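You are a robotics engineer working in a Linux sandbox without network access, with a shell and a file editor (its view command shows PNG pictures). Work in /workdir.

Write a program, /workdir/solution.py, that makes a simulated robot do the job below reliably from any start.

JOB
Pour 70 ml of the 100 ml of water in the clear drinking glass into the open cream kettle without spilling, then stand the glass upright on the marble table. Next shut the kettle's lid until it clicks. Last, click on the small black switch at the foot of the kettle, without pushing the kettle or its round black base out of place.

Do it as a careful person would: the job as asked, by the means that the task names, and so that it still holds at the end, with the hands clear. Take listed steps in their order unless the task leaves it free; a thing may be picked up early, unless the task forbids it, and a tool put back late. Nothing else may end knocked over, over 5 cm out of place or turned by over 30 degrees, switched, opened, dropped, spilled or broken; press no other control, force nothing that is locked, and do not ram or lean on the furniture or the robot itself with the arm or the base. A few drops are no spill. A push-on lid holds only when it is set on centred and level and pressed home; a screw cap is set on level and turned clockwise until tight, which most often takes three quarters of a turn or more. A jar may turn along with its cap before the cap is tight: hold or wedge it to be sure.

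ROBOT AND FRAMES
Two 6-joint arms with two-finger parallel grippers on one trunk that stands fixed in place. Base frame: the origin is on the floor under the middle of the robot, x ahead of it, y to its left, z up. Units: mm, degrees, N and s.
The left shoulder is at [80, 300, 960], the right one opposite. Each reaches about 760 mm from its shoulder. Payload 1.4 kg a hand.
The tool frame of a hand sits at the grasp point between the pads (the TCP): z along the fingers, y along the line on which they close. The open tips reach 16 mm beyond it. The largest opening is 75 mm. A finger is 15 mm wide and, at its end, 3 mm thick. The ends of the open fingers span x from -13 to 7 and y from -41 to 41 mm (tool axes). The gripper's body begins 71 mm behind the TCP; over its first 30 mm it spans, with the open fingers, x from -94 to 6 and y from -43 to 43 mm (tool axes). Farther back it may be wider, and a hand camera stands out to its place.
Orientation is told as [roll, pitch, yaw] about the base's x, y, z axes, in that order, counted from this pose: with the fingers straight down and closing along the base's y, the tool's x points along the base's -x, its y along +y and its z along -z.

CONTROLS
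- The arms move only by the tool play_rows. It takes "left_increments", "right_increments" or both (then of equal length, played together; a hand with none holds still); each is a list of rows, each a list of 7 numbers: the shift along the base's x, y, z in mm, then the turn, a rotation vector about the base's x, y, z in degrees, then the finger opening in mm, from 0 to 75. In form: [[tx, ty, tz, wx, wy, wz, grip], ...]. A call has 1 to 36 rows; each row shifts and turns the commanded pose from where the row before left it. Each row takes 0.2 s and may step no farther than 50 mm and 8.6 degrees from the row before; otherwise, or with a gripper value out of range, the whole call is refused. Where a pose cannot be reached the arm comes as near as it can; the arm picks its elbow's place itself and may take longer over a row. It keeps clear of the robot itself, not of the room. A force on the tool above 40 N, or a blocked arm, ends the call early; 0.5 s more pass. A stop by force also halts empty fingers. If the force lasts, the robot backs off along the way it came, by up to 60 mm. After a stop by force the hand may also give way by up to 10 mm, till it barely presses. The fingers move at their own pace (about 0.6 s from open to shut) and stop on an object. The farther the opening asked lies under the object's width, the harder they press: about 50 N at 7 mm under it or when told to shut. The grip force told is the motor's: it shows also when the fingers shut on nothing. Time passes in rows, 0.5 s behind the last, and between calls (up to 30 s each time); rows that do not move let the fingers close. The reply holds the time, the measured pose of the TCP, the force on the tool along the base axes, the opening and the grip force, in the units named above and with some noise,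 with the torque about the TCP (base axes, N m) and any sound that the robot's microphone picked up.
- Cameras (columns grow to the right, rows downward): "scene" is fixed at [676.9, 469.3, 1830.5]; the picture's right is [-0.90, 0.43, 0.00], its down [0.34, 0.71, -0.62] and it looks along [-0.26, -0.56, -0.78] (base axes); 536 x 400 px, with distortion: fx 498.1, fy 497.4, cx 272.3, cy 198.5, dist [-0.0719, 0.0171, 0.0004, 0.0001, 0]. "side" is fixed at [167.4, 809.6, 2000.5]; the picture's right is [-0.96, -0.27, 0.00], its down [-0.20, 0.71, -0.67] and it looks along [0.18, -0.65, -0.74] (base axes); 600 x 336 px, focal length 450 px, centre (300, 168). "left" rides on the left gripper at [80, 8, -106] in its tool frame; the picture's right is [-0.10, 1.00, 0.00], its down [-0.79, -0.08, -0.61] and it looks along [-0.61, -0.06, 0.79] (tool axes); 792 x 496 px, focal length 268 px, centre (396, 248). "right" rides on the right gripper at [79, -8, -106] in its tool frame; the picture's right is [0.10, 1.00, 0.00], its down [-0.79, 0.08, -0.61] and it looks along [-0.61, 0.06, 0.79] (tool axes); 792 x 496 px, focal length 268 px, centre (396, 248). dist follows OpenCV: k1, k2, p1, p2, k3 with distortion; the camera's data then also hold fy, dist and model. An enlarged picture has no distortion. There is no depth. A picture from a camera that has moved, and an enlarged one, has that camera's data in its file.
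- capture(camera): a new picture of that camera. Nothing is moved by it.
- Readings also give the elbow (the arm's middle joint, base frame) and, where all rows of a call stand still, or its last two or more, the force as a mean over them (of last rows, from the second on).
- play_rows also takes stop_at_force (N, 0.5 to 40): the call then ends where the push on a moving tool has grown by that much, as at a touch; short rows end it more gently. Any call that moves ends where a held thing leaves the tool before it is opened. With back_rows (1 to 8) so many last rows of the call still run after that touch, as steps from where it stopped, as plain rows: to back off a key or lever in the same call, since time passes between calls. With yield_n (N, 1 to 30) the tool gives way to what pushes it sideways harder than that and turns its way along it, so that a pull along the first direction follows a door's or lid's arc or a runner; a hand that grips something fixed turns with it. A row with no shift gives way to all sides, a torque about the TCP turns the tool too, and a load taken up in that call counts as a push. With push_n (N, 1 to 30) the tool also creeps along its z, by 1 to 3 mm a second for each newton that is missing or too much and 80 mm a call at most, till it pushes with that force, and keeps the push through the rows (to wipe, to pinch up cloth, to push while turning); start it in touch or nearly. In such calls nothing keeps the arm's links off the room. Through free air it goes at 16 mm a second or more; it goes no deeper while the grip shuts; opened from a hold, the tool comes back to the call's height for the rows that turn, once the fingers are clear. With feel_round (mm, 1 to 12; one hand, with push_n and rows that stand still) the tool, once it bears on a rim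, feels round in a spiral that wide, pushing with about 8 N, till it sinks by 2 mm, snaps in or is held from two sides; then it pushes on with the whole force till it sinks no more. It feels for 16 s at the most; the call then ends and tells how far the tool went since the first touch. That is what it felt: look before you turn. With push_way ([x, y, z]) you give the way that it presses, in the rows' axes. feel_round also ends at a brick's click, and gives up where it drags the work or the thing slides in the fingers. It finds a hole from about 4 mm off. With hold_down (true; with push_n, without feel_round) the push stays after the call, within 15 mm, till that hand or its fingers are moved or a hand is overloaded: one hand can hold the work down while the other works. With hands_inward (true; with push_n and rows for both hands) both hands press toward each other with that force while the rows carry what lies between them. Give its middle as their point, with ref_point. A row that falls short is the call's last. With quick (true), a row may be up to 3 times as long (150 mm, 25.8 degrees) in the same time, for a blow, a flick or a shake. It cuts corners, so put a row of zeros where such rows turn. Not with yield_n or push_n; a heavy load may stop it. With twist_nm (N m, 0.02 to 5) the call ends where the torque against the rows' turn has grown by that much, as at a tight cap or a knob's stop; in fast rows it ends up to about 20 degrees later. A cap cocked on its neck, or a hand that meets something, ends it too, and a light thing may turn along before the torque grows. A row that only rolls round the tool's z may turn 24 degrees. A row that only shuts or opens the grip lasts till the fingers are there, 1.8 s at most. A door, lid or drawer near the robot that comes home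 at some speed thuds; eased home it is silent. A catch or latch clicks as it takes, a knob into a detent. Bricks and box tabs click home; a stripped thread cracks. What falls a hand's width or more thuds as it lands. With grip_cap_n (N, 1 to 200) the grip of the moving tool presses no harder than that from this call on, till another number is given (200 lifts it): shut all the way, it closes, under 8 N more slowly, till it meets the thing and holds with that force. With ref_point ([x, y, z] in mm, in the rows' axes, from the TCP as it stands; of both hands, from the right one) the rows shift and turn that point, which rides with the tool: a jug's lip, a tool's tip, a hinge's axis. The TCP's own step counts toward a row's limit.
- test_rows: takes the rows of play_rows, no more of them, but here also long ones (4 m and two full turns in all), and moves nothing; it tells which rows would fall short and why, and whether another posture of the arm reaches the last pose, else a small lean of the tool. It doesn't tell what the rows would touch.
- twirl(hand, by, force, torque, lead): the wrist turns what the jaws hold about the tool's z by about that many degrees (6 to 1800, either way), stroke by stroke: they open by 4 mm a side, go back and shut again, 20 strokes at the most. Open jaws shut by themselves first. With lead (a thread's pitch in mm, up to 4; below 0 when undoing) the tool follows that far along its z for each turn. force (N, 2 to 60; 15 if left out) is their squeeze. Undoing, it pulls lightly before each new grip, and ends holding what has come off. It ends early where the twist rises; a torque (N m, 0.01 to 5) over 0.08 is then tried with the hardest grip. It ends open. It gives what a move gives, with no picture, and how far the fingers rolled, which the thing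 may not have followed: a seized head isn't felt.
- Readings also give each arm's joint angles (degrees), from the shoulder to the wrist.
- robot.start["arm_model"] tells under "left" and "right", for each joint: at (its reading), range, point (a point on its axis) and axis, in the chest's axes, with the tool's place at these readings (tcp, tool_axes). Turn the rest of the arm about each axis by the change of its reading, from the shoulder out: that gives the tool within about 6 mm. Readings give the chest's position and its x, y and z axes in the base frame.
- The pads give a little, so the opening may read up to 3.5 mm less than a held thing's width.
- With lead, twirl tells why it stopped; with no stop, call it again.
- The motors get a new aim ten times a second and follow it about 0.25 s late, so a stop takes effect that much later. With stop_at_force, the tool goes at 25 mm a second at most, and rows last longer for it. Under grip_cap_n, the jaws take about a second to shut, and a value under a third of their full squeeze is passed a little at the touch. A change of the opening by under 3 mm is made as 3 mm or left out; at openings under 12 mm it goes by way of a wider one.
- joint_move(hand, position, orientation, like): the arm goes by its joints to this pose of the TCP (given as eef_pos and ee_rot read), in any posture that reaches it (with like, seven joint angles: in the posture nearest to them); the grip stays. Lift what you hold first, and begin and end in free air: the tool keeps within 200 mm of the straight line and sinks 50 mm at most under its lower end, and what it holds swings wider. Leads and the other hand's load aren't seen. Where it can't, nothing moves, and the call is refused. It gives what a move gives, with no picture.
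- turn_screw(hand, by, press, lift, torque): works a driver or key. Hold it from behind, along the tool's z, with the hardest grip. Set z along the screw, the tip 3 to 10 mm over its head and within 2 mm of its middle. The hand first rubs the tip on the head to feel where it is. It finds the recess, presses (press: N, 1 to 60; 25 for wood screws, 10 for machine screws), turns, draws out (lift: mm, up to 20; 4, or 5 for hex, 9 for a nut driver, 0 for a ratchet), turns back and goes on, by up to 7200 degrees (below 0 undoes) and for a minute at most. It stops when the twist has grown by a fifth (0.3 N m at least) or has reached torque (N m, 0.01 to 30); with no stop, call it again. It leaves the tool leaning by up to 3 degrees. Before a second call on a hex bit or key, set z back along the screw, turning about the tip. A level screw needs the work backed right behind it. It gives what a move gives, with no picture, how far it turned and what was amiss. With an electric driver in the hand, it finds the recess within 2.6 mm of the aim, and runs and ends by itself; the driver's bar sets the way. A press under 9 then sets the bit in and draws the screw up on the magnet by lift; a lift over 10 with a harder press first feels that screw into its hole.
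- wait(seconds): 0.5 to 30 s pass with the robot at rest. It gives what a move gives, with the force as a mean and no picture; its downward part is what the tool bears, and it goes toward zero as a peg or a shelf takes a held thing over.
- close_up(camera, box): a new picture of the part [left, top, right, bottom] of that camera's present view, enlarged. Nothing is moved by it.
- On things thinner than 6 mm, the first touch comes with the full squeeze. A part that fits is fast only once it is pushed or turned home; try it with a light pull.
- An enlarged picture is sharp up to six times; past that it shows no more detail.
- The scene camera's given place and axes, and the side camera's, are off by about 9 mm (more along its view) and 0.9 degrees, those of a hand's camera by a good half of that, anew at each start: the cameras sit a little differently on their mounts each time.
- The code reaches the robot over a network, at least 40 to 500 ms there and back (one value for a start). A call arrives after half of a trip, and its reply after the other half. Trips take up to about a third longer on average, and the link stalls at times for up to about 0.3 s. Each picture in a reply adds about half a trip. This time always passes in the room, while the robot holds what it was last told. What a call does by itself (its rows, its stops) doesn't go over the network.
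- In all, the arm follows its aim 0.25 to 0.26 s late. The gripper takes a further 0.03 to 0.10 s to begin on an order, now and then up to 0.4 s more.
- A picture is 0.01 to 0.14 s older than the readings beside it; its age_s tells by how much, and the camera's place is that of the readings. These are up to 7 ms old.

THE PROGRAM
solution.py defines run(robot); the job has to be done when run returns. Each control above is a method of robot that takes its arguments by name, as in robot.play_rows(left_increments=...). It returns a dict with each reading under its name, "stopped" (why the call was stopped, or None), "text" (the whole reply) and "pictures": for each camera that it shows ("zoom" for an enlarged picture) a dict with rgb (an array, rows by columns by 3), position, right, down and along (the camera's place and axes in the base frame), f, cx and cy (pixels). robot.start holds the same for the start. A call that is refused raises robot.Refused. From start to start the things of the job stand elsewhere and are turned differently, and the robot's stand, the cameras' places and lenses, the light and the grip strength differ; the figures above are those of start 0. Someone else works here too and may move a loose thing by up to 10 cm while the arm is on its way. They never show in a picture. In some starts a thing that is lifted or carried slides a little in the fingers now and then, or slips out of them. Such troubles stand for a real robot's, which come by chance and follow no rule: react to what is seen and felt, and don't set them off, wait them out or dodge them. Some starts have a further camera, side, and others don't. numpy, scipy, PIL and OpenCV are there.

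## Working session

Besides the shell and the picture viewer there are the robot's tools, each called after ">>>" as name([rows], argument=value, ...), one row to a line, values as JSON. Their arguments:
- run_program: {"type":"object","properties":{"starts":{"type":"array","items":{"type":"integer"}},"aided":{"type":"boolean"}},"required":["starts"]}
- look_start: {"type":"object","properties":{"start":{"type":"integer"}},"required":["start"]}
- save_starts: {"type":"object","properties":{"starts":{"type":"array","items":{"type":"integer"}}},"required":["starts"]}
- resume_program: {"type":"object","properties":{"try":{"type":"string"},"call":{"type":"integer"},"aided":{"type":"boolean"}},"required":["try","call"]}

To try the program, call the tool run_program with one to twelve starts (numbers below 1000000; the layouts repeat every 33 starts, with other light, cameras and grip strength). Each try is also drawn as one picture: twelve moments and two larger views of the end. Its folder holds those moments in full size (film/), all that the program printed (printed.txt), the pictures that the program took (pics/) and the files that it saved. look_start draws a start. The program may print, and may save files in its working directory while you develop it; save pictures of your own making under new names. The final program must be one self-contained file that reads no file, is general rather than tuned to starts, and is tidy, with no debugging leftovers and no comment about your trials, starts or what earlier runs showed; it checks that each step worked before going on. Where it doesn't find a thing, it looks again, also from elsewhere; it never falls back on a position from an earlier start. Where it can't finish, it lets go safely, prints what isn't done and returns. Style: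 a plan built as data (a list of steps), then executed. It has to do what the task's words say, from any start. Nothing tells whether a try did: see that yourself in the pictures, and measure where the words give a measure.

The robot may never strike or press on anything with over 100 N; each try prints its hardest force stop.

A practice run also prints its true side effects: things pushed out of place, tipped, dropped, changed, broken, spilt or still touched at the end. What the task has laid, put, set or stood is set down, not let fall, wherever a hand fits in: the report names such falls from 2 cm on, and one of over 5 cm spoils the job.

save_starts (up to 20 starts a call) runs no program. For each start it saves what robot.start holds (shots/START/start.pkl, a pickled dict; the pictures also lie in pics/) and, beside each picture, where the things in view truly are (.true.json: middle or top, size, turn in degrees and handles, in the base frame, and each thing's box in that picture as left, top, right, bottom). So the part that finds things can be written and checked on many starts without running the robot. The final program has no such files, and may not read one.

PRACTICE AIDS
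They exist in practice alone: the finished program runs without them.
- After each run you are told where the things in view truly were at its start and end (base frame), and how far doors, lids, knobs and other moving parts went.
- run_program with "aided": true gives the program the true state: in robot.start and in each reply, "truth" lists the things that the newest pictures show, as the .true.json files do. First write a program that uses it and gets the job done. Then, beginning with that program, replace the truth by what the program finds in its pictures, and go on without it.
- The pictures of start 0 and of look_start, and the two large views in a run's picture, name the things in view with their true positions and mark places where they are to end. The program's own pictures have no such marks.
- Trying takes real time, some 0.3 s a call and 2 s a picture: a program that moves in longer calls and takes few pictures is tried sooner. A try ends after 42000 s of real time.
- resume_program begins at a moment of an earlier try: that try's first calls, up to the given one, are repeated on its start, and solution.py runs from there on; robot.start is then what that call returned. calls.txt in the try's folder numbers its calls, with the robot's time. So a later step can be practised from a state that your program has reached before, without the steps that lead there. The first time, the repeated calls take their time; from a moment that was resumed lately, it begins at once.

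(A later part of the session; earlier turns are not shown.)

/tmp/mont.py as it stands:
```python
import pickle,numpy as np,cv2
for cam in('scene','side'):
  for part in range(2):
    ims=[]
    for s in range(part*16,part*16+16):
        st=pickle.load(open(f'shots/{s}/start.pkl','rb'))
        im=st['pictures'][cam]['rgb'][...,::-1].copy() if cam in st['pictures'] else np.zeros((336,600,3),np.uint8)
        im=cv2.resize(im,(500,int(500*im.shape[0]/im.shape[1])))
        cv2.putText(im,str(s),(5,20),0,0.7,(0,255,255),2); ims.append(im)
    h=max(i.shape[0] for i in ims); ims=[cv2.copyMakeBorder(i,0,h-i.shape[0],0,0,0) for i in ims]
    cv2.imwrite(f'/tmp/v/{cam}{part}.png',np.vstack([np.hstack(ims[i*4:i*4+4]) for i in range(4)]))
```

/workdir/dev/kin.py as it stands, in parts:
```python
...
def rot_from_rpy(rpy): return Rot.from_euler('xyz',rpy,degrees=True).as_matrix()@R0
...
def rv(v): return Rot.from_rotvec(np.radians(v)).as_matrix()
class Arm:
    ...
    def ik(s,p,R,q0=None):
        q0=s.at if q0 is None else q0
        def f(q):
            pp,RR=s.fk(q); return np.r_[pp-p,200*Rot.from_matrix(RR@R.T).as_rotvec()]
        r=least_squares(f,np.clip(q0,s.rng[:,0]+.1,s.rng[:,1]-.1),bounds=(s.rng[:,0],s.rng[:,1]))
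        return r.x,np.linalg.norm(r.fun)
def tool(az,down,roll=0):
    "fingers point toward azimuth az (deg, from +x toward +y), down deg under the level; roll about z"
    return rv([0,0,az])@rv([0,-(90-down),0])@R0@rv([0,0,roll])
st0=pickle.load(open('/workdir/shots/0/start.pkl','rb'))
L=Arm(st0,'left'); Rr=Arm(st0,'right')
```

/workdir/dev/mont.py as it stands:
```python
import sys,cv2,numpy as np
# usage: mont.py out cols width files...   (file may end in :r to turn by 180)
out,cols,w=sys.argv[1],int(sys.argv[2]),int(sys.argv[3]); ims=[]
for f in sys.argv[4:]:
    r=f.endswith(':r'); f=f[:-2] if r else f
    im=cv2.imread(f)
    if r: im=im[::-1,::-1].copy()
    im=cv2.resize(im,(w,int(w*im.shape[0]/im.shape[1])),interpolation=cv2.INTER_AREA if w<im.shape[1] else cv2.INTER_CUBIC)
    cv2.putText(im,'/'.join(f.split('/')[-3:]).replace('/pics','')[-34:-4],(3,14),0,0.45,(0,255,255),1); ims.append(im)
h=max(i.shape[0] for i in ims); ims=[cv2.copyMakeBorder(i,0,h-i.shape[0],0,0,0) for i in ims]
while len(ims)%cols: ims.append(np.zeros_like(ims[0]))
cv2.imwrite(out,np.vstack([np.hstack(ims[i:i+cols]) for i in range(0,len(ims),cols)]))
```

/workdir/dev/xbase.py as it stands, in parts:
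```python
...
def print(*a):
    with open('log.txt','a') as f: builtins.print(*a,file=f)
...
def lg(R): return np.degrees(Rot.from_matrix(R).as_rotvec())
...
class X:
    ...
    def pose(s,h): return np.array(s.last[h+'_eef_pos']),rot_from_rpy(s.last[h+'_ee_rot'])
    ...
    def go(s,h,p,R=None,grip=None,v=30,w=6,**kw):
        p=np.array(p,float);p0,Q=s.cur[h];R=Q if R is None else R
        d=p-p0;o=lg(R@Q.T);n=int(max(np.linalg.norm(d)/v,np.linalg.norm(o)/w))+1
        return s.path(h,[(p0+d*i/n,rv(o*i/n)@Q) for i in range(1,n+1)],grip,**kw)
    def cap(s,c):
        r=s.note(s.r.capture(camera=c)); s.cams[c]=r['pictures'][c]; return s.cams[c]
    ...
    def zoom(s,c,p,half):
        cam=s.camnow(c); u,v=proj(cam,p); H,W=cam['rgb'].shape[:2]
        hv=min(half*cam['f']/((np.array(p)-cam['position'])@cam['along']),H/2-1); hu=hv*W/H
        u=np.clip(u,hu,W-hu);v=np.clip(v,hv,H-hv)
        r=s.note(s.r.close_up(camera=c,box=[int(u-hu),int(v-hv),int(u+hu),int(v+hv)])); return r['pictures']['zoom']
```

View /tmp/v/a.png

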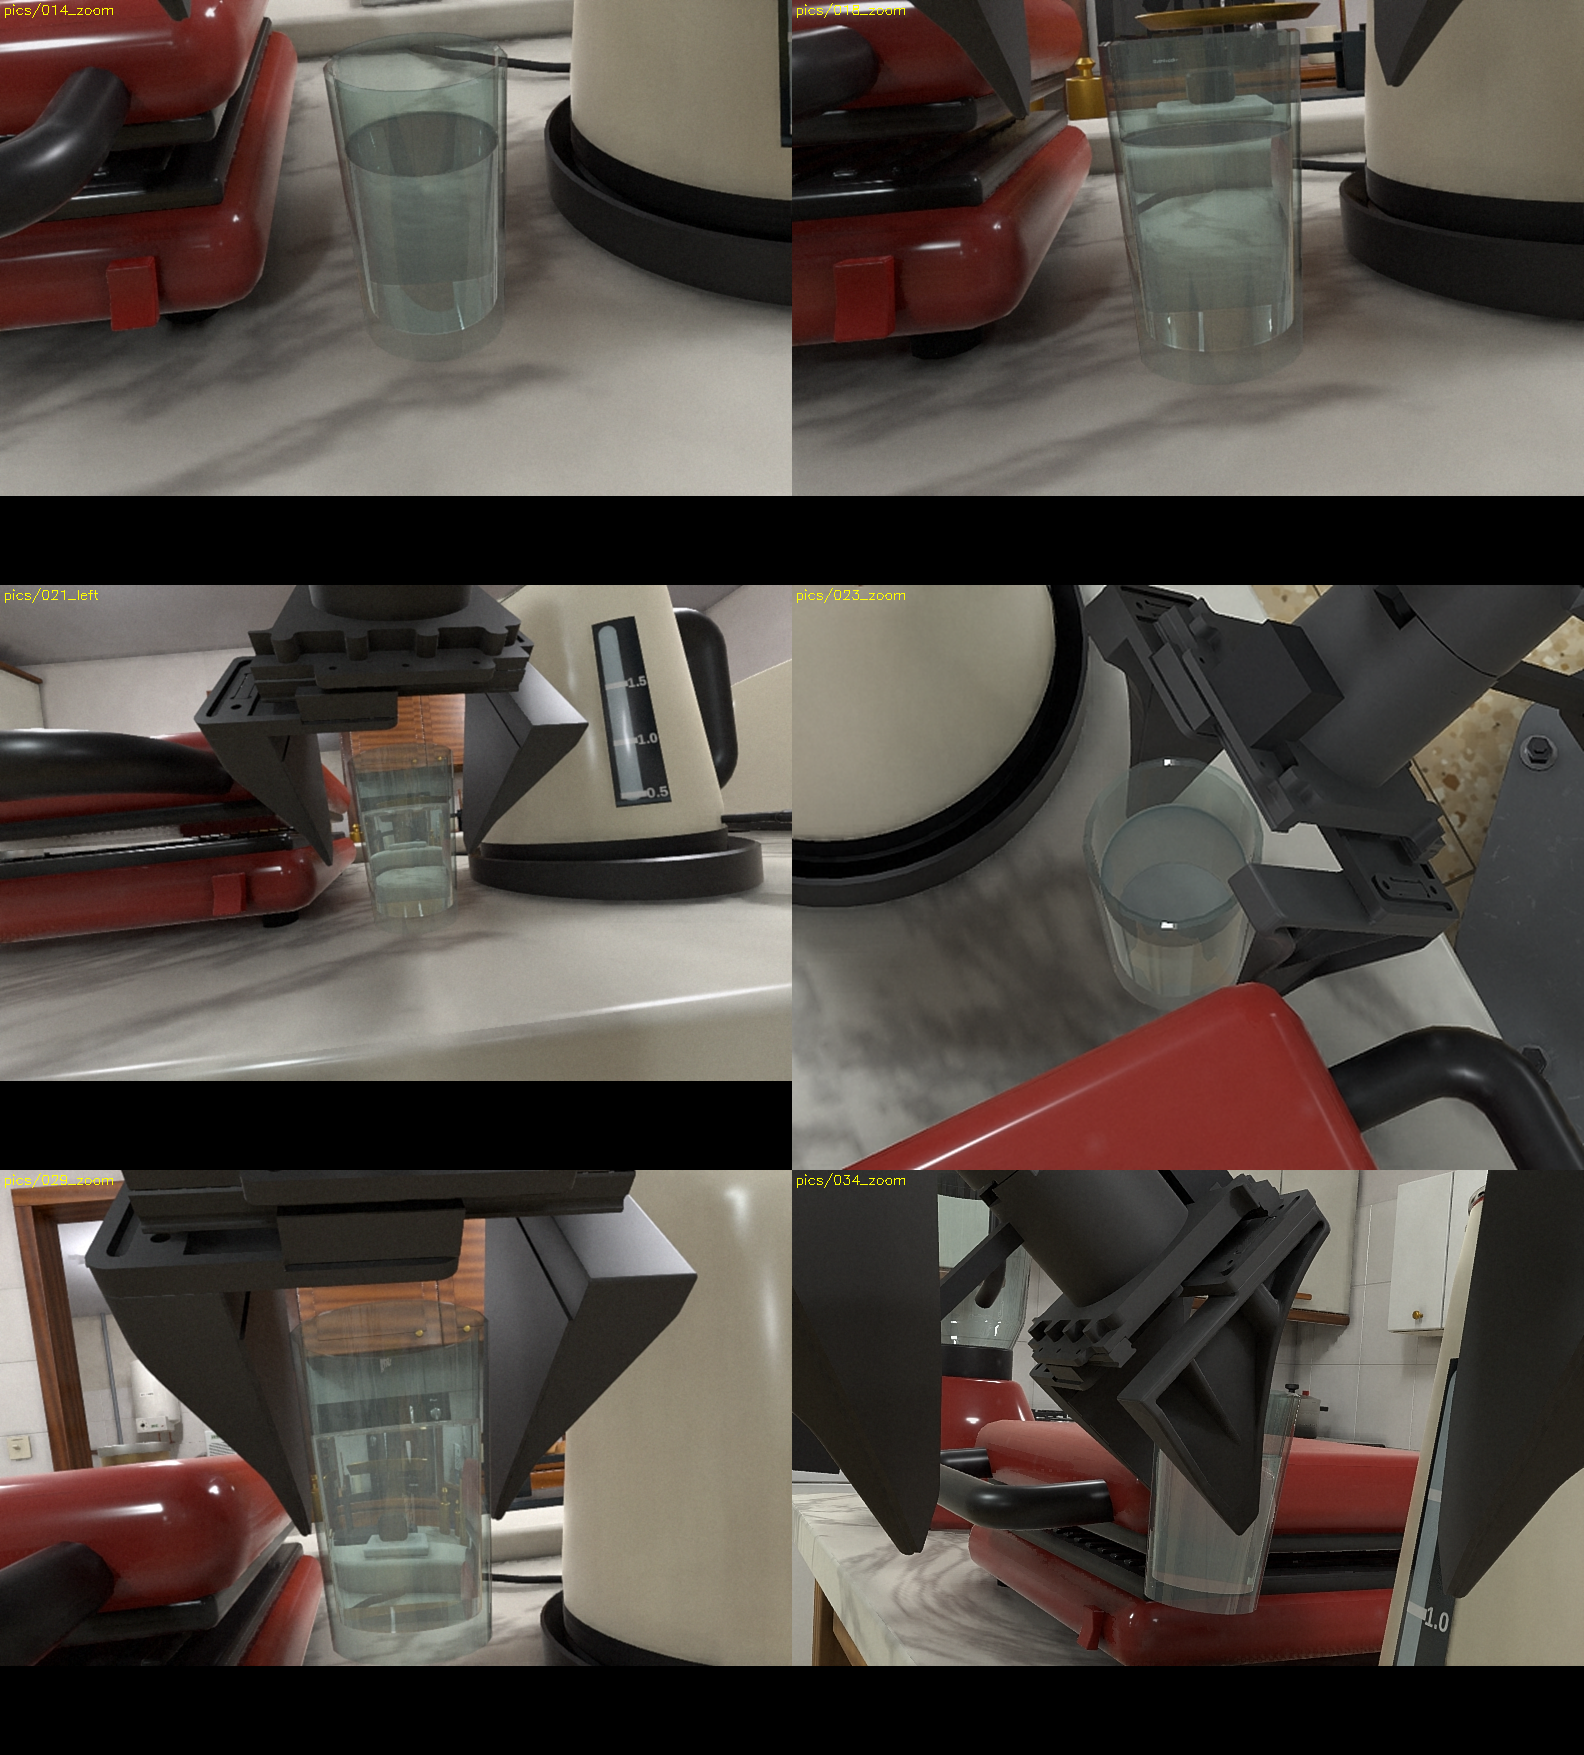

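```bash
cd /workdir/dev; cat > tri.py <<'E'
import json,numpy as np
from kin import *
np.set_printoptions(precision=1,suppress=True)
def cam(f):
    c=json.load(open(f)); return {k:np.array(v) if isinstance(v,list) else v for k,v in c.items()}
def ray(c,u,v): return c['along']+c['right']*(u-c['cx'])/c['f']+c['down']*(v-c['cy'])/c['f']
c=cam('../shots/0/pics/000_left.json'); p=np.array(st0['left_eef_pos']);R=rot_from_rpy(st0['left_ee_rot'])
o=R.T@(c['position']-p); print('cam',o)
for n,(u,v) in dict(tipL=(323,225),tipR=(464,214),baseL=(205,355),baseR=(597,362)).items():
    d=R.T@ray(c,u,v); print(n,[o+d*(x-o[0])/d[0] for x in(0,3,6)])
# left hand seen by scene/side zooms; hand at cmd (400,60,1100) tool(0,0)
p=np.array([399.3,59.4,1102]);R=tool(0,0)
A=cam('../runs/005_start0/pics/008_zoom.json');B=cam('../runs/005_start0/pics/009_zoom.json');C=cam('../runs/005_start0/pics/007_zoom.json')
def tri(obs):
    M=np.zeros((3,3));b=np.zeros(3)
    for c,(u,v) in obs:
        d=ray(c,u,v);d/=np.linalg.norm(d);P=np.eye(3)-np.outer(d,d);M+=P;b+=P@c['position']
    return R.T@(np.linalg.solve(M,b)-p)
a=lambda u,v:(A,(u*536/792,(v-585)*536/792)); b=lambda u,v:(B,((u-792)*600/792,(v-585)*600/792)); cc=lambda u,v:(C,(792-(u-792),496-v))
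for n,o in dict(tipR=[a(180,918),b(1073,753)],tipL=[a(263,1052),b(1033,845)],topR=[a(303,697),b(1187,645)],topL=[a(422,876),b(1140,768)],cam=[a(482,990),b(1265,948)]).items(): print(n,tri(o))
# side view: cut rays with planes of tool y
for n,(u,v),y in [('top',(1228,96),-42),('base low',(1198,284),-60),('near tip~',(1345,292),-40),('edge',(1270,175),-39),('edge2',(1310,222),-39),('cube c',(1070,427),8),('cube low',(1068,459),8),('cube fr',(1098,427),8),('cube back',(1042,425),8),('rod top',(1078,235),0),('motor top',(1100,118),0),('motor front',(1152,170),0),('motor back',(1035,170),0),('box',(1117,76),0)]:
    _,(uu,vv)=cc(u,v); d=R.T@ray(C,uu,vv); o=R.T@(C['position']-p); print(n,o+d*(y-o[1])/d[1])
E
python3 tri.py
```

```text
cam [  79.7    7.7 -105.9]
tipL [array([  0. , -42.3,  23.9]), array([  3. , -40.4,  19.1]), array([  6. , -38.5,  14.2])]
tipR [array([ 0. , 37.8, 23.1]), array([ 3. , 36.7, 18.2]), array([ 6. , 35.6, 13.4])]
baseL [array([  0. , -66.8, -55.1]), array([  3., -64., -57.]), array([  6. , -61.2, -59. ])]
baseR [array([  0. ,  58.9, -64.6]), array([  3. ,  57. , -66.1]), array([  6. ,  55. , -67.7])]
tipR [ 16.3 -39.7  27.8]
tipL [11.7 41.5 28.1]
topR [-80.1 -59.9 -39.3]
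topL [-79.3  42.5 -38.3]
cam [  90.4   18.4 -112. ]
top [-70.  -42.  -48.8]
base low [ 16. -60. -57.]
near tip~ [ 12.8 -40.   12.7]
edge [-37.6 -39.  -26.5]
edge2 [-17.9 -39.   -6.2]
cube c [  93.1    8.  -115.1]
cube low [ 110.6    8.  -115. ]
cube fr [  92.    8. -100.]
cube back [  93.1    8.  -130.2]
rod top [  -8.8    0.  -116.8]
motor top [ -69.2    0.  -109.7]
motor front [-45.2   0.  -81. ]
motor back [ -40.1    0.  -141.1]
box [ -91.1    0.  -102.5]
```

```bash
cd /workdir/dev; cat > ov.py <<'E'
import json,numpy as np,cv2
from kin import *
def cam(f):
    c=json.load(open(f+'.json')); c={k:np.array(v) if isinstance(v,list) else v for k,v in c.items()}; c['bgr']=cv2.imread(f+'.png'); return c
def proj(c,P):
    d=np.atleast_2d(P)-c['position']; z=d@c['along']; return np.c_[c['cx']+c['f']*(d@c['right'])/z,c['cy']+c['f']*(d@c['down'])/z]
def ray(c,u,v): return c['along']+c['right']*(u-c['cx'])/c['f']+c['down']*(v-c['cy'])/c['f']
def hit(c,u,v,z): d=ray(c,u,v); return c['position']+d*(z-c['position'][2])/d[2]
def ring(x,y,z,r,n=72): a=np.linspace(0,2*np.pi,n); return np.c_[x+r*np.cos(a),y+r*np.sin(a),z+0*a]
def draw(im,c,P,col=(0,255,0),s=1): cv2.polylines(im,[np.int32(((proj(c,P))*s-.5)*16)],False,col,1,cv2.LINE_AA,4)
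E
cat > x3.py <<'E'
def run(robot):
    x=X(robot); g=np.array(x.T['table glass']['centre']);k=np.array(x.T['kettle base']['centre'])*[1,1,0]
    x.go('left',[300,380,1000],tool(20,60)); x.go('right',[300,-380,1000],tool(-20,60))
    for c in('scene','side'):
        x.cap(c); x.zoom(c,k+[0,0,1000],170); x.zoom(c,k+[-40,200,930],130);x.zoom(c,k+[0,-20,1100],100);x.zoom(c,g,60)
    x.go('left',k+[-230,120,1010],tool(-20,40))
    x.cap('left'); x.zoom('left',g,80)
    x.go('left',k+[-220,130,1130],tool(-30,35))
    x.cap('left')
    x.go('left',[300,380,1000],tool(20,60))
    x.go('right',k+[-220,-200,1080],tool(30,35))
    x.cap('right')
    x.go('right',k+[-170,-110,1000],tool(30,45))
    x.cap('right'); x.zoom('right',k+[-101,-58,902],50)
E
cat xbase.py x3.py > ../solution.py
```

```text
(no output)
```

>>> run_program(starts=[30], aided=true)

```text
start 30: the program ran to its end; ended at 21 s after 23 calls; force stops 0; side effects: none; picture: runs/006_start30/film.png
truly, at the start (base frame, mm): table glass middle [590.0, 121.0, 905.0], turned 93.0 degrees; kettle middle [630.0, -63.0, 974.0], turned -90.0 degrees; marble table top [900.0, 200.0, 860.0], turned 90.0 degrees; kettle lid middle [631.0, -85.0, 1132.0], turned to 82.0 degrees (shut 0.0, open 82.0); kettle switch middle [533.0, -87.0, 898.0], turned to 0.0 degrees (shut 0.0, open 14.0); kettle base middle [630.0, -32.0, 871.0], turned -90.0 degrees; toaster browning dial middle [512.0, -430.0, 898.0], turned to 100.0 degrees (shut 0.0, open 250.0); sandwich press switch middle [549.0, 210.0, 888.0], turned to -7.0 degrees (shut -7.0, open 7.0); toaster lever middle [621.0, -400.0, 986.0], slid to -0.0 (shut 0.0, open 76.0); toaster middle [652.0, -400.0, 955.0], turned -90.0 degrees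; sandwich press plate middle [663.0, 320.0, 953.0], turned to -0.0 degrees (shut 0.0, open 100.0); sandwich press middle [686.0, 320.0, 894.0], turned -90.0 degrees
truly, at the end (base frame, mm): table glass middle [590.0, 121.0, 905.0], turned 93.0 degrees; kettle middle [630.0, -63.0, 974.0], turned -90.0 degrees; marble table top [900.0, 200.0, 860.0], turned 90.0 degrees; kettle lid middle [631.0, -85.0, 1132.0], turned to 82.0 degrees (shut 0.0, open 82.0); kettle switch middle [533.0, -87.0, 898.0], turned to 0.0 degrees (shut 0.0, open 14.0); kettle base middle [630.0, -32.0, 871.0], turned -90.0 degrees; toaster cancel button middle [515.0, -370.0, 898.0], slid to -0.0 (shut 0.0, open 2.0); toaster lever middle [621.0, -400.0, 986.0], slid to -0.0 (shut 0.0, open 76.0); toaster browning dial middle [512.0, -430.0, 898.0], turned to 100.0 degrees (shut 0.0, open 250.0); sandwich press switch middle [549.0, 210.0, 888.0], turned to -7.0 degrees (shut -7.0, open 7.0); toaster middle [652.0, -400.0, 955.0], turned -90.0 degrees; sandwich press plate middle [663.0, 320.0, 953.0], turned to -0.0 degrees (shut 0.0, open 100.0); sandwich press middle [686.0, 320.0, 894.0], turned -90.0 degrees; blender speed dial middle [527.0, 750.0, 945.0], turned to 0.0 degrees (shut 0.0, open 120.0)
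truly, parts that move: kettle lid turns from 0 (shut) to 82 (open) degrees: 82 at the start, 82 to 82 on the way, 82 at the end; kettle switch turns from 0 (shut) to 14 (open) degrees: 0 at the start, 0 to 0 on the way, 0 at the end; toaster browning dial turns from 0 (shut) to 250 (open) degrees: 100 at the start, 100 to 100 on the way, 100 at the end; sandwich press switch turns from -7 (shut) to 7 (open) degrees: -7 at the start, -7 to -7 on the way, -7 at the end; toaster lever slides from 0 (shut) to 76 (open) mm: -0 at the start, -0 to -0 on the way, -0 at the end; sandwich press plate turns from 0 (shut) to 100 (open) degrees: -0 at the start, -0 to -0 on the way, -0 at the end; toaster cancel button slides from 0 (shut) to 2 (open) mm: -0 at the start, -0 to -0 on the way, -0 at the end; blender speed dial turns from 0 (shut) to 120 (open) degrees: 0 at the start, 0 to 0 on the way, 0 at the end
```

```bash
cd /workdir/runs/006_start30; ls pics/*.png | tr '\n' ' '; cut -c1-120 log.txt; python3 ../../dev/mont.py /tmp/v/a.png 3 600 $(ls pics/*zoom.png | sed -n '1,3p;5,7p')  $(ls pics/0[12]*{left,right}.png | sed -n '1,4p' | sed 's/$/:r/') $(ls pics/*zoom.png | sed -n '9,10p'| sed 's/$/:r/')
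```

```text
pics/000_left.png pics/000_right.png pics/000_scene.png pics/000_side.png pics/003_scene.png pics/004_zoom.png pics/005_zoom.png pics/006_zoom.png pics/007_zoom.png pics/008_side.png pics/009_zoom.png pics/010_zoom.png pics/011_zoom.png pics/012_zoom.png pics/014_left.png pics/015_zoom.png pics/018_left.png pics/022_right.png pics/024_right.png pics/025_zoom.png t 2.2 left cmd [ 300.  380. 1000.] err [-1.8 -0.1 -1.6] [-0.1  1.2 -0.2] F [0.9, -1.5, -0.9] [0.02, -0.92, -1.68] open 7
t 4.7 right cmd [ 300. -380. 1000.] err [0.1 0.9 1. ] [-0.2 -0.  -0.1] F [1.9, -0.1, 1.8] [1.99, 0.51, 1.81] open 75.0 0
t 9.4 left cmd [ 400.   88. 1010.] err [-1.6  4.1  1.5] [0.1 0.7 0.2] F [-1.8, 2.1, -2.4] [-3.04, 2.5, -1.73] open 75.0 
t 11.8 left cmd [ 410.   98. 1130.] err [-0.5  0.6  2.2] [-0.2 -0.6  0.2] F [-1.6, -0.4, -3.2] [-2.26, 0.34, -2.09] open
t 15.2 left cmd [ 300.  380. 1000.] err [ 1.5 -1.7  4. ] [ 0.4 -0.8  0.1] F [-0.3, -1.1, 2.0] [0.5, -0.8, 2.14] open 75.
t 18.2 right cmd [ 410. -232. 1080.] err [-3.1 -0.9 -3.7] [-0.2  0.6 -0.7] F [-2.3, -0.3, -2.8] [-2.18, -0.27, -1.94] op
t 20.4 right cmd [ 460. -142. 1000.] err [-2.2 -2.4 -2.3] [-0.1  0.5  0.3] F [-3.7, -2.2, -1.4] [-3.05, -1.75, -1.75] op
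```

View /tmp/v/a.png

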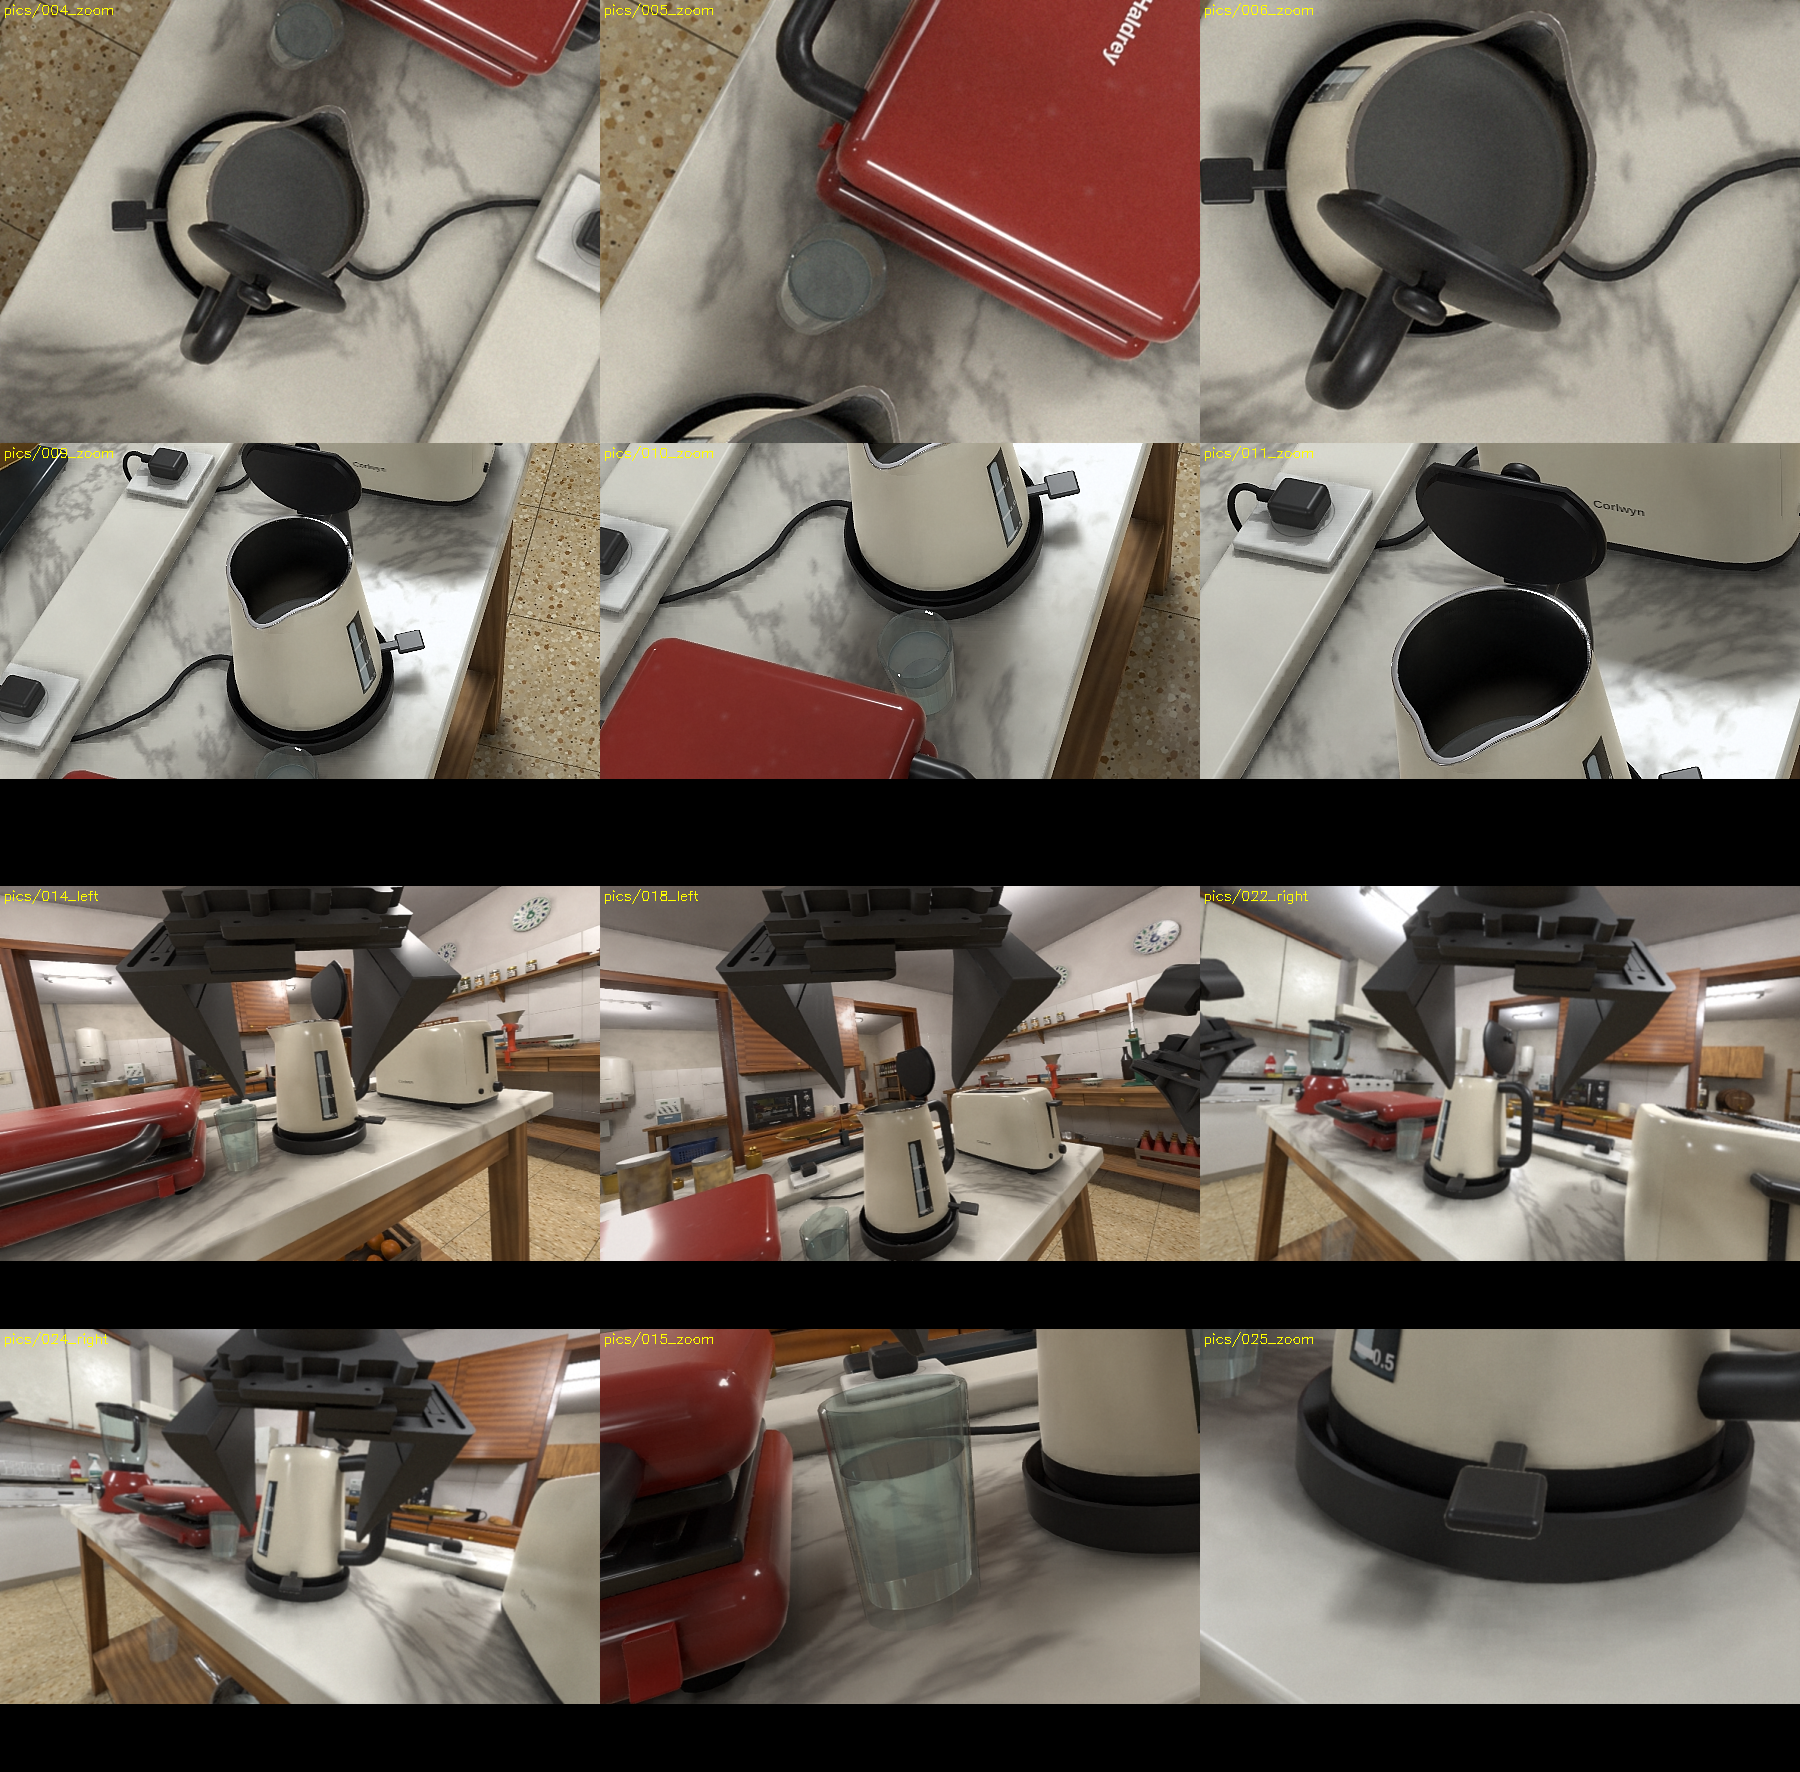

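```bash
cd /workdir/dev; cat > m1.py <<'E'
from ov import *
np.set_printoptions(precision=1,suppress=True)
P='../runs/006_start30/pics/'
A=cam(P+'004_zoom');B=cam(P+'005_zoom');C=cam(P+'006_zoom');s=536/600
K=np.array([630,-32,0.])
sw=hit(A,128*s,215*s,902)-K; print('switch',sw); off=sw-[-101,-58,902]; print('off',off)
f=lambda c,u,v,z,u0=0:hit(c,(u-u0)*s,v*s,z)-K-off
print('edge',f(A,168,0,860),f(A,0,310,860),f(B,738,0,860,600),f(B,600,265,860,600))
print('press lower side',f(B,850,222,900,600),f(B,1120,355,900,600),'front',f(B,818,175,900,600))
print('press upper side',f(B,860,185,955,600),f(B,1160,342,955,600),'front',f(B,840,150,955,600),f(B,915,0,955,600))
print('handle outer',f(B,855,122,945,600),f(B,810,100,945,600),f(B,785,75,945,600),f(B,776,45,945,600),f(B,793,0,945,600),'inner',f(B,866,92,945,600),f(B,820,5,945,600))
print('paddle',[f(C,u,v,903,1200) for u,v in((1201,158),(1252,158),(1252,203),(1201,203))])
print('spout',f(C,1535,12,1072,1200),'rim',f(C,1347,150,1072,1200),f(C,1596,160,1072,1200))
print('lid ends',f(C,1319,205,1133,1200),f(C,1560,318,1133,1200),'knob',f(C,1395,295,1150,1200),f(C,1446,312,1150,1200),f(C,1415,322,1150,1200))
print('khandle',f(C,1325,408,1030,1200))
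E
python3 m1.py
```

```text
switch [-121.7  -52.6  902. ]
off [-20.7   5.4   0. ]
edge [-159.   132.3  860. ] [-162.8 -182.2  860. ] [-171.   298.8  860. ] [-170.   104.8  860. ]
press lower side [-44.1 191.8 900. ] [137.6 194.1 900. ] front [-74.5 208.9 900. ]
press upper side [-50.8 199.5 955. ] [143.7 196.9 955. ] front [-70.5 212.7 955. ] [-71.8 313.7 955. ]
handle outer [-70.  234.8 945. ] [-99.5 234.5 945. ] [-119.4  241.2  945. ] [-132.4  255.   945. ] [-135.8  284.2  945. ] inner [-72.4 254.1 945. ] [-120.3  288.8  945. ]
paddle [array([-118.5,  -53.5,  903. ]), array([-93.4, -40.4, 903. ]), array([-82. , -62.6, 903. ]), array([-107. ,  -75.6,  903. ])]
spout [  -5.2   73.4 1072. ] rim [ -54.5  -26.2 1072. ] [  51.6   23.8 1072. ]
lid ends [ -56.4  -58.5 1133. ] [  59.4  -53.6 1133. ] knob [ -10.5  -78.6 1150. ] [  12.1  -74.9 1150. ] [   2.3  -84.8 1150. ]
khandle [  -5.4 -139.1 1030. ]
```

```bash
cd /workdir/dev; cat > plan0.py <<'E'
from kin import *
np.set_printoptions(precision=1,suppress=True,linewidth=170)
def ikm(p,R,side=1):
    "margins: reach mm, joint deg"
    W=p-43*R[:,0]-167*R[:,2]; d=W[:2]-[60,300*side]; r=np.linalg.norm(d); e=np.r_[d/r,0]; n=np.array([-e[1],e[0],0]); z=R[:,2]
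    j5=np.degrees(np.arcsin(z@n)); pitch=np.arctan2(-z[2],z@e)
    u=np.cos(pitch)*e-np.sin(pitch)*np.array([0,0,1]); a5=np.cross(n,u)
    j6=np.degrees(np.arctan2(R[:,1]@a5,R[:,0]@a5))
    a=r-20-74*np.cos(pitch); b=W[2]-960+74*np.sin(pitch); D=np.hypot(a,b)
    c=np.clip((D*D+252.2**2-264**2)/(2*D*252.2),-1,1); fore=np.arctan2(b,a)-np.arccos(c)
    j4=np.degrees(pitch+fore)+22.3-36.4+14.1
    return 516-D,j4,j5,j6
def hand_pts(op):
    P=[]
    for s in(-1,1):
        h=op/2
        V=np.array([[5,h,17],[-8,h,17],[5,h+3,17],[-8,h+3,17],[6,h,-63],[6,h+21,-63],[-88,h,-57],[-88,h+13,-57],[6,h+21,-70],[-88,h+13,-70]])*[1,s,1]
        for i,j in[(0,4),(1,6),(2,5),(3,7),(5,7),(8,9),(4,6),(2,7),(3,5)]:
            P+=[V[i]+(V[j]-V[i])*t for t in np.linspace(0,1,7)]
    P+=[[x,y,z] for x in(-94,-60,-30,6) for y in(-43,-20,0,20,43) for z in(-71,-101)]
    P+=[[-44+30*np.cos(a),30*np.sin(a),z] for a in np.arange(8)*np.pi/4 for z in(-120,-150,-180)]
    P+=[[83+dx,8+dy,-112+dz] for dy in(-12,12) for dx,dz in((17.5,0),(-17.5,0),(0,17.5),(0,-17.5))]+[[x,4,-107] for x in(0,25,50)]
    return np.array(P,float)
def box(P,lo,hi):
    d=np.maximum(np.array(lo)-P,P-np.array(hi)); return np.linalg.norm(np.maximum(d,0),axis=1)+np.minimum(d.max(1),0)
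def kettle(P):
    r=np.hypot(P[:,0],P[:,1]); ang=np.arctan2(P[:,0],P[:,1]); z=P[:,2]
    rr=np.interp(z,[880,1072],[78,59])+np.clip((z-1020)/52,0,1)*18*np.exp(-(ang/.3)**2)
    a=r-rr;b=z-1074; d=np.hypot(np.maximum(a,0),np.maximum(b,0))+np.minimum(np.maximum(a,b),0)
    a=r-90;b=z-884; return np.minimum(d,np.hypot(np.maximum(a,0),np.maximum(b,0))+np.minimum(np.maximum(a,b),0))
def lid(P):
    c=np.array([0,-53,1135.]);n=np.array([0,np.sin(np.radians(82)),-np.cos(np.radians(82))]); h=(P-c)@n; r=np.linalg.norm(P-c-np.outer(h,n),axis=1)
    return np.hypot(np.maximum(r-60,0),np.maximum(abs(h)-7,0))
def press(P): return np.minimum(box(P,[-75,202,860],[187,502,975]),box(P,[-139,235,932],[-70,470,958]))
def table(P): return box(P,[-162,-600,820],[600,900,860])
GL=np.array([[r*np.cos(a),r*np.sin(a),z] for a in np.arange(16)*np.pi/8 for z,r in((0,29),(-22,28),(-45,27),(-68,25.5),(-90,24))])
def pour(K,al,dep,phi,psi,off,up):
    "glass frame: origin at rim centre, tool azimuth 0"
    Rt=tool(0,al); pd=np.array([np.cos(np.radians(phi)),np.sin(np.radians(phi)),0]); lip=27*pd; H=hand_pts(54)@Rt.T+[0,0,-dep]
    Z=rv([0,0,psi-phi]); ax=np.cross([0,0,1],pd); out=[]
    for th in(35,45,60,76):
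        M=Z@rv(ax*th); Lp=np.array([off[0],off[1],1072+up+(76-max(th,45))*.5+max(45-th,0)*1.])
        p=Lp+M@(np.array([0,0,-dep])-lip); Hw=Lp+(H-lip)@M.T; G=Lp+(GL-lip)@M.T
        m=ikm(p+K+[0,0,20],M@Rt); A=np.r_[Hw,G]
        below=Hw[Hw[:,2]<Lp[2]+5]; st=np.hypot(*(below[:,:2]-Lp[:2]).T).min() if len(below) else 99
        out.append([m[0],abs(m[1]),abs(m[2]),abs(m[3]),kettle(A).min(),lid(A).min(),st if th>40 else 99])
    o=np.array(out); return np.array([o[:,0].min(),o[:,1].max(),o[:,2].max(),o[:,3].max(),o[:,4].min(),o[:,5].min(),o[:,6].min()])
if __name__=='__main__':
    for p,R in[([514,115,915],tool(-22,35)),([514,115,915],tool(0,35)),([580,40,1120],tool(-25,35))]: print(ikm(np.array(p,float),R),L.ik(np.array(p,float),R))
    K=np.array([680,-82,0.])
    for al,dep in((0,45),(10,45),(20,40),(25,38),(30,40),(45,20),(60,20),(70,20)):
        res=[]
        for phi in list(range(-180,180,15)):
          for dpsi in range(-90,91,15):
            psi=phi-30+dpsi; off=(-10,12)
            o=pour(K,al,dep,phi,psi,off,28)
            sc=min(o[0]/1.,88-o[1],88-o[2],118-o[3],o[4],o[5],o[6]-8); res.append((sc,phi,psi,o))
        res.sort(key=lambda x:-x[0]); print('alpha',al)
        for r in res[:3]: print('   ',round(r[0],1),r[1:])
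E
time python3 plan0.py
```

```text
(np.float64(191.9567770171924), np.float64(5.595273710530352), np.float64(0.1809304896168791), np.float64(0.1266894170677667)) (array([ 22.2,  17.3, 115.7,  -8. ,  90.2,   0.1]), np.float64(3.938147151614419e-14))
(np.float64(178.27274208089324), np.float64(10.882959349004045), np.float64(22.945772976218255), np.float64(17.243826393809563)) (array([ 28.3,  19.5, 111.7,  -2.7, 112.9,  17.2]), np.float64(3.6306442049161696e-13))
(np.float64(3.864653763846718), np.float64(68.28082966728381), np.float64(1.5882073242829933), np.float64(1.1124295453702002)) (array([26.9, 43.5, 25.8, 55.7, 91.6,  1.1]), np.float64(1.4662047151754972e-12))
alpha 0
    -5.3 (90, 30, array([ 7.2, 11.5, 36.1, 76. , -5.3,  5.3,  8.2]))
    -5.5 (-90, -135, array([ 8.9, 12.1, 20.1, 76. , -5.5, 42.9,  8.2]))
    -5.5 (-90, -120, array([21.7,  6.6,  0.8, 76. , -5.5, 49.8,  8.2]))
alpha 10
    -5.5 (-90, -120, array([-2.5, 35. , 13.2, 75.6, -5.5, 37.2,  2.7]))
    -6.3 (90, 45, array([-6.3, 35.5, 29.1, 74.9, -6.2,  0. ,  2.7]))
    -8.1 (-105, -135, array([ 9.3, 15.3,  3.1, 73.1, -8.1, 41.8,  3.5]))
alpha 20
    -16.1 (-120, -135, array([-11.4,  25.3,  25.5,  72. , -16.1,  14.3,   9.1]))
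    -16.7 (105, 75, array([-16.7,  34.6,   9.9,  72.9, -14.6,   0. ,   8.9]))
    -16.9 (-105, -135, array([-16.9,  34.7,  13. ,  73.4,  -8.1,  23.9,   8.9]))
alpha 25
    -18.9 (-120, -150, array([-18.4,  30.3,  10.8,  65.3, -18.9,  20.1,   7.6]))
    -21.1 (-120, -165, array([-21. ,  30.1,  11.8,  58.9, -21.1,  32.5,   7.6]))
    -21.1 (120, 90, array([-18.1,  30.2,   7.8,  64.2, -21.1,   0. ,   7.6]))
alpha 30
    -26.9 (-135, -180, array([-24.8,  27.6,  13.5,  43.8, -26.9,  27. ,   1.3]))
    -26.9 (-135, -165, array([-22.4,  28.6,   9.5,  52.5, -26.9,  17.9,   1.3]))
    -26.9 (135, 105, array([-22.1,  28.7,   6.4,  51.1, -26.9,   0. ,   1.3]))
alpha 45
    -49.2 (-180, -210, array([-49.2,  38.4,   1.5,   0.8, -39. ,   2.3,  12.9]))
    -51.2 (165, 135, array([-51.2,  39.4,   4.1,  18.1, -35.6,   0. ,  18.2]))
    -51.6 (-165, -195, array([-51.6,  39.5,   7.2,  19.6, -20.9,  10.4,  18.8]))
alpha 60
    -103.2 (-180, -210, array([-103.2,   56.7,    1.5,    0.6,  -20.5,    2.3,   33.7]))
    -105.5 (-165, -210, array([-105.5,   57.6,    7.1,   13.2,  -20.4,    0.9,   21.5]))
    -105.7 (165, 135, array([-105.7,   57.5,    8.4,   17.3,  -20.4,    0. ,   21.5]))
alpha 70
    -143.9 (-180, -210, array([-143.9,   67.9,    1.5,    0.8,  -20.5,    0. ,   35. ]))
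    -145.1 (-165, -210, array([-145.1,   68.5,    4.3,   14.2,  -20.4,    0. ,   29.4]))
    -145.4 (165, 150, array([-145.4,   68.6,    7.1,   15.2,  -20.3,    2.2,   29.4]))
real	0m3.297s
user	0m3.448s
sys	0m0.032s
```

```bash
cd /workdir/dev; sed -i 's/+22.3-36.4+14.1/-14.2/' plan0.py; cat >> xbase.py <<'E'
    def servo(s,h,p,R,n=2,**kw):
        "go, keeping the present offset between command and reading, then trim"
        for i in range(n):
            q,Q=s.pose(h); s.go(h,s.cur[h][0]+(np.array(p)-q),R@Q.T@s.cur[h][1],**kw)
        q,Q=s.pose(h); print('   servo left',q-p,lg(Q@R.T))
E
cat > x4.py <<'E'
def run(robot):
    x=X(robot); g=np.array(x.T['table glass']['centre']);k=np.array(x.T['kettle base']['centre'])*[1,1,0]
    az=-10; f=rv([0,0,az])@[1,0,0]
    x.go('left',[x.cur['left'][0][0]-20,280,980],tool(0,70))
    x.go('left',g-100*f+[0,0,110],tool(az,42))
    x.cap('left'); x.zoom('left',g,60)
    x.go('left',g-70*f+[0,0,5],tool(az,5))
    x.cap('left'); x.zoom('left',g,60)
    x.servo('left',g+4*f+[0,0,0],tool(az,5),v=15)
    x.cap('left')
    x.go('left',x.cur['left'][0],grip=0,still=5); x.cap('left'); print(x.T['table glass'],x.pose('left')[0])
    p0,Q0=x.pose('left'); G=np.array(x.T['table glass']['centre'])+[0,0,45]
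    x.go('left',x.cur['left'][0]+[-10,0,70],v=10)
    x.servo('left',p0+[-30,0,150],Q0,v=15)
    x.zoom('left',x.pose('left')[0],60); print(x.T['table glass'],x.pose('left')[0])
    Z=rv([0,0,-30-az]); pd=rv([0,0,-120])@[1,0,0]; ax=np.cross([0,0,1],pd); lip=Z@(G-p0)+27*pd
    def at(th):
        M=rv(ax*th); Lp=k+[-5,16,1072+np.interp(th,[0,30,45,76],[115,90,65,35])]; return Lp-M@lip,M@Z@Q0
    p,R=at(0); x.servo('left',[p0[0]-30,p0[1],p[2]],R,v=15); x.servo('left',p,R,v=15)
    x.cap('left'); print(x.T['table glass'],x.pose('left')[0])
    x.go('right',[300,-280,1000],tool(0,60)); x.go('right',k+[-230,-130,1130],tool(35,30))
    for th in(15,30,40,45,50,55,60,65,70):
        x.servo('left',*at(th),n=1,v=4,w=1,still=5); 
        if th in(40,50,60,70):
            x.cap('left'); x.zoom('left',x.pose('left')[0],60); x.zoom('scene',x.pose('left')[0],100); x.zoom('right',x.pose('left')[0],80); print(th,x.T['table glass'],x.pose('left')[0])
    for th in(45,20,0): x.servo('left',*at(th),n=1,v=10,w=3)
    x.zoom('left',x.pose('left')[0],60);x.zoom('right',x.pose('left')[0],80); x.zoom('scene',x.pose('left')[0],100)
E
cat xbase.py x4.py > ../solution.py
```

```text
(no output)
```

>>> run_program(starts=[7], aided=true)

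```text
start 7: the program ran to its end; ended at 72 s after 54 calls; force stops 0; side effects: spilled 7 ml or g; table glass is still touched; something was spilt; picture: runs/007_start7/film.png
truly, at the start (base frame, mm): table glass middle [464.0, 55.0, 905.0], turned -14.0 degrees; kettle middle [580.0, -113.0, 974.0], turned -90.0 degrees; marble table top [850.0, 150.0, 860.0], turned 90.0 degrees; kettle lid middle [581.0, -135.0, 1132.0], turned to 82.0 degrees (shut 0.0, open 82.0); kettle switch middle [483.0, -137.0, 898.0], turned to 0.0 degrees (shut 0.0, open 14.0); kettle base middle [580.0, -82.0, 871.0], turned -90.0 degrees; toaster cancel button middle [465.0, -420.0, 898.0], slid to -0.0 (shut 0.0, open 2.0); toaster browning dial middle [462.0, -480.0, 898.0], turned to 100.0 degrees (shut 0.0, open 250.0); toaster lever middle [571.0, -450.0, 986.0], slid to -0.0 (shut 0.0, open 76.0); toaster middle [602.0, -450.0, 955.0], turned -90.0 degrees; sandwich press plate middle [613.0, 270.0, 953.0], turned to -0.0 degrees (shut 0.0, open 100.0); sandwich press middle [636.0, 270.0, 894.0], turned -90.0 degrees; toaster cord middle [827.0, -349.0, 873.0]
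truly, at the end (base frame, mm): table glass middle [588.0, -50.0, 1137.0], turned -31.0 degrees; kettle middle [580.0, -113.0, 974.0], turned -90.0 degrees; marble table top [850.0, 150.0, 860.0], turned 90.0 degrees; kettle lid middle [581.0, -135.0, 1132.0], turned to 81.9 degrees (shut 0.0, open 82.0); kettle switch middle [483.0, -137.0, 898.0], turned to 0.0 degrees (shut 0.0, open 14.0); kettle base middle [580.0, -82.0, 871.0], turned -90.0 degrees; toaster cancel button middle [465.0, -420.0, 898.0], slid to -0.0 (shut 0.0, open 2.0); sandwich press switch middle [499.0, 160.0, 888.0], turned to -7.0 degrees (shut -7.0, open 7.0); toaster lever middle [571.0, -450.0, 986.0], slid to -0.0 (shut 0.0, open 76.0); kettle base cord middle [802.0, 10.0, 872.0]; toaster browning dial middle [462.0, -480.0, 898.0], turned to 100.0 degrees (shut 0.0, open 250.0); kettle base plug middle [850.0, 40.0, 903.0], turned 90.0 degrees; sandwich press plate middle [613.0, 270.0, 953.0], turned to -0.0 degrees (shut 0.0, open 100.0); toaster middle [602.0, -450.0, 955.0], turned -90.0 degrees; sandwich press middle [636.0, 270.0, 894.0], turned -90.0 degrees; toaster plug middle [850.0, -310.0, 903.0], turned 90.0 degrees
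truly, parts that move: kettle lid turns from 0 (shut) to 82 (open) degrees: 82 at the start, 81.9 to 82 on the way, 81.9 at the end; kettle switch turns from 0 (shut) to 14 (open) degrees: 0 at the start, 0 to 0 on the way, 0 at the end; toaster cancel button slides from 0 (shut) to 2 (open) mm: -0 at the start, -0 to -0 on the way, -0 at the end; toaster browning dial turns from 0 (shut) to 250 (open) degrees: 100 at the start, 100 to 100 on the way, 100 at the end; toaster lever slides from 0 (shut) to 76 (open) mm: -0 at the start, -0 to -0 on the way, -0 at the end; sandwich press plate turns from 0 (shut) to 100 (open) degrees: -0 at the start, -0 to -0 on the way, -0 at the end; sandwich press switch turns from -7 (shut) to 7 (open) degrees: -7 at the start, -7 to -7 on the way, -7 at the end
```

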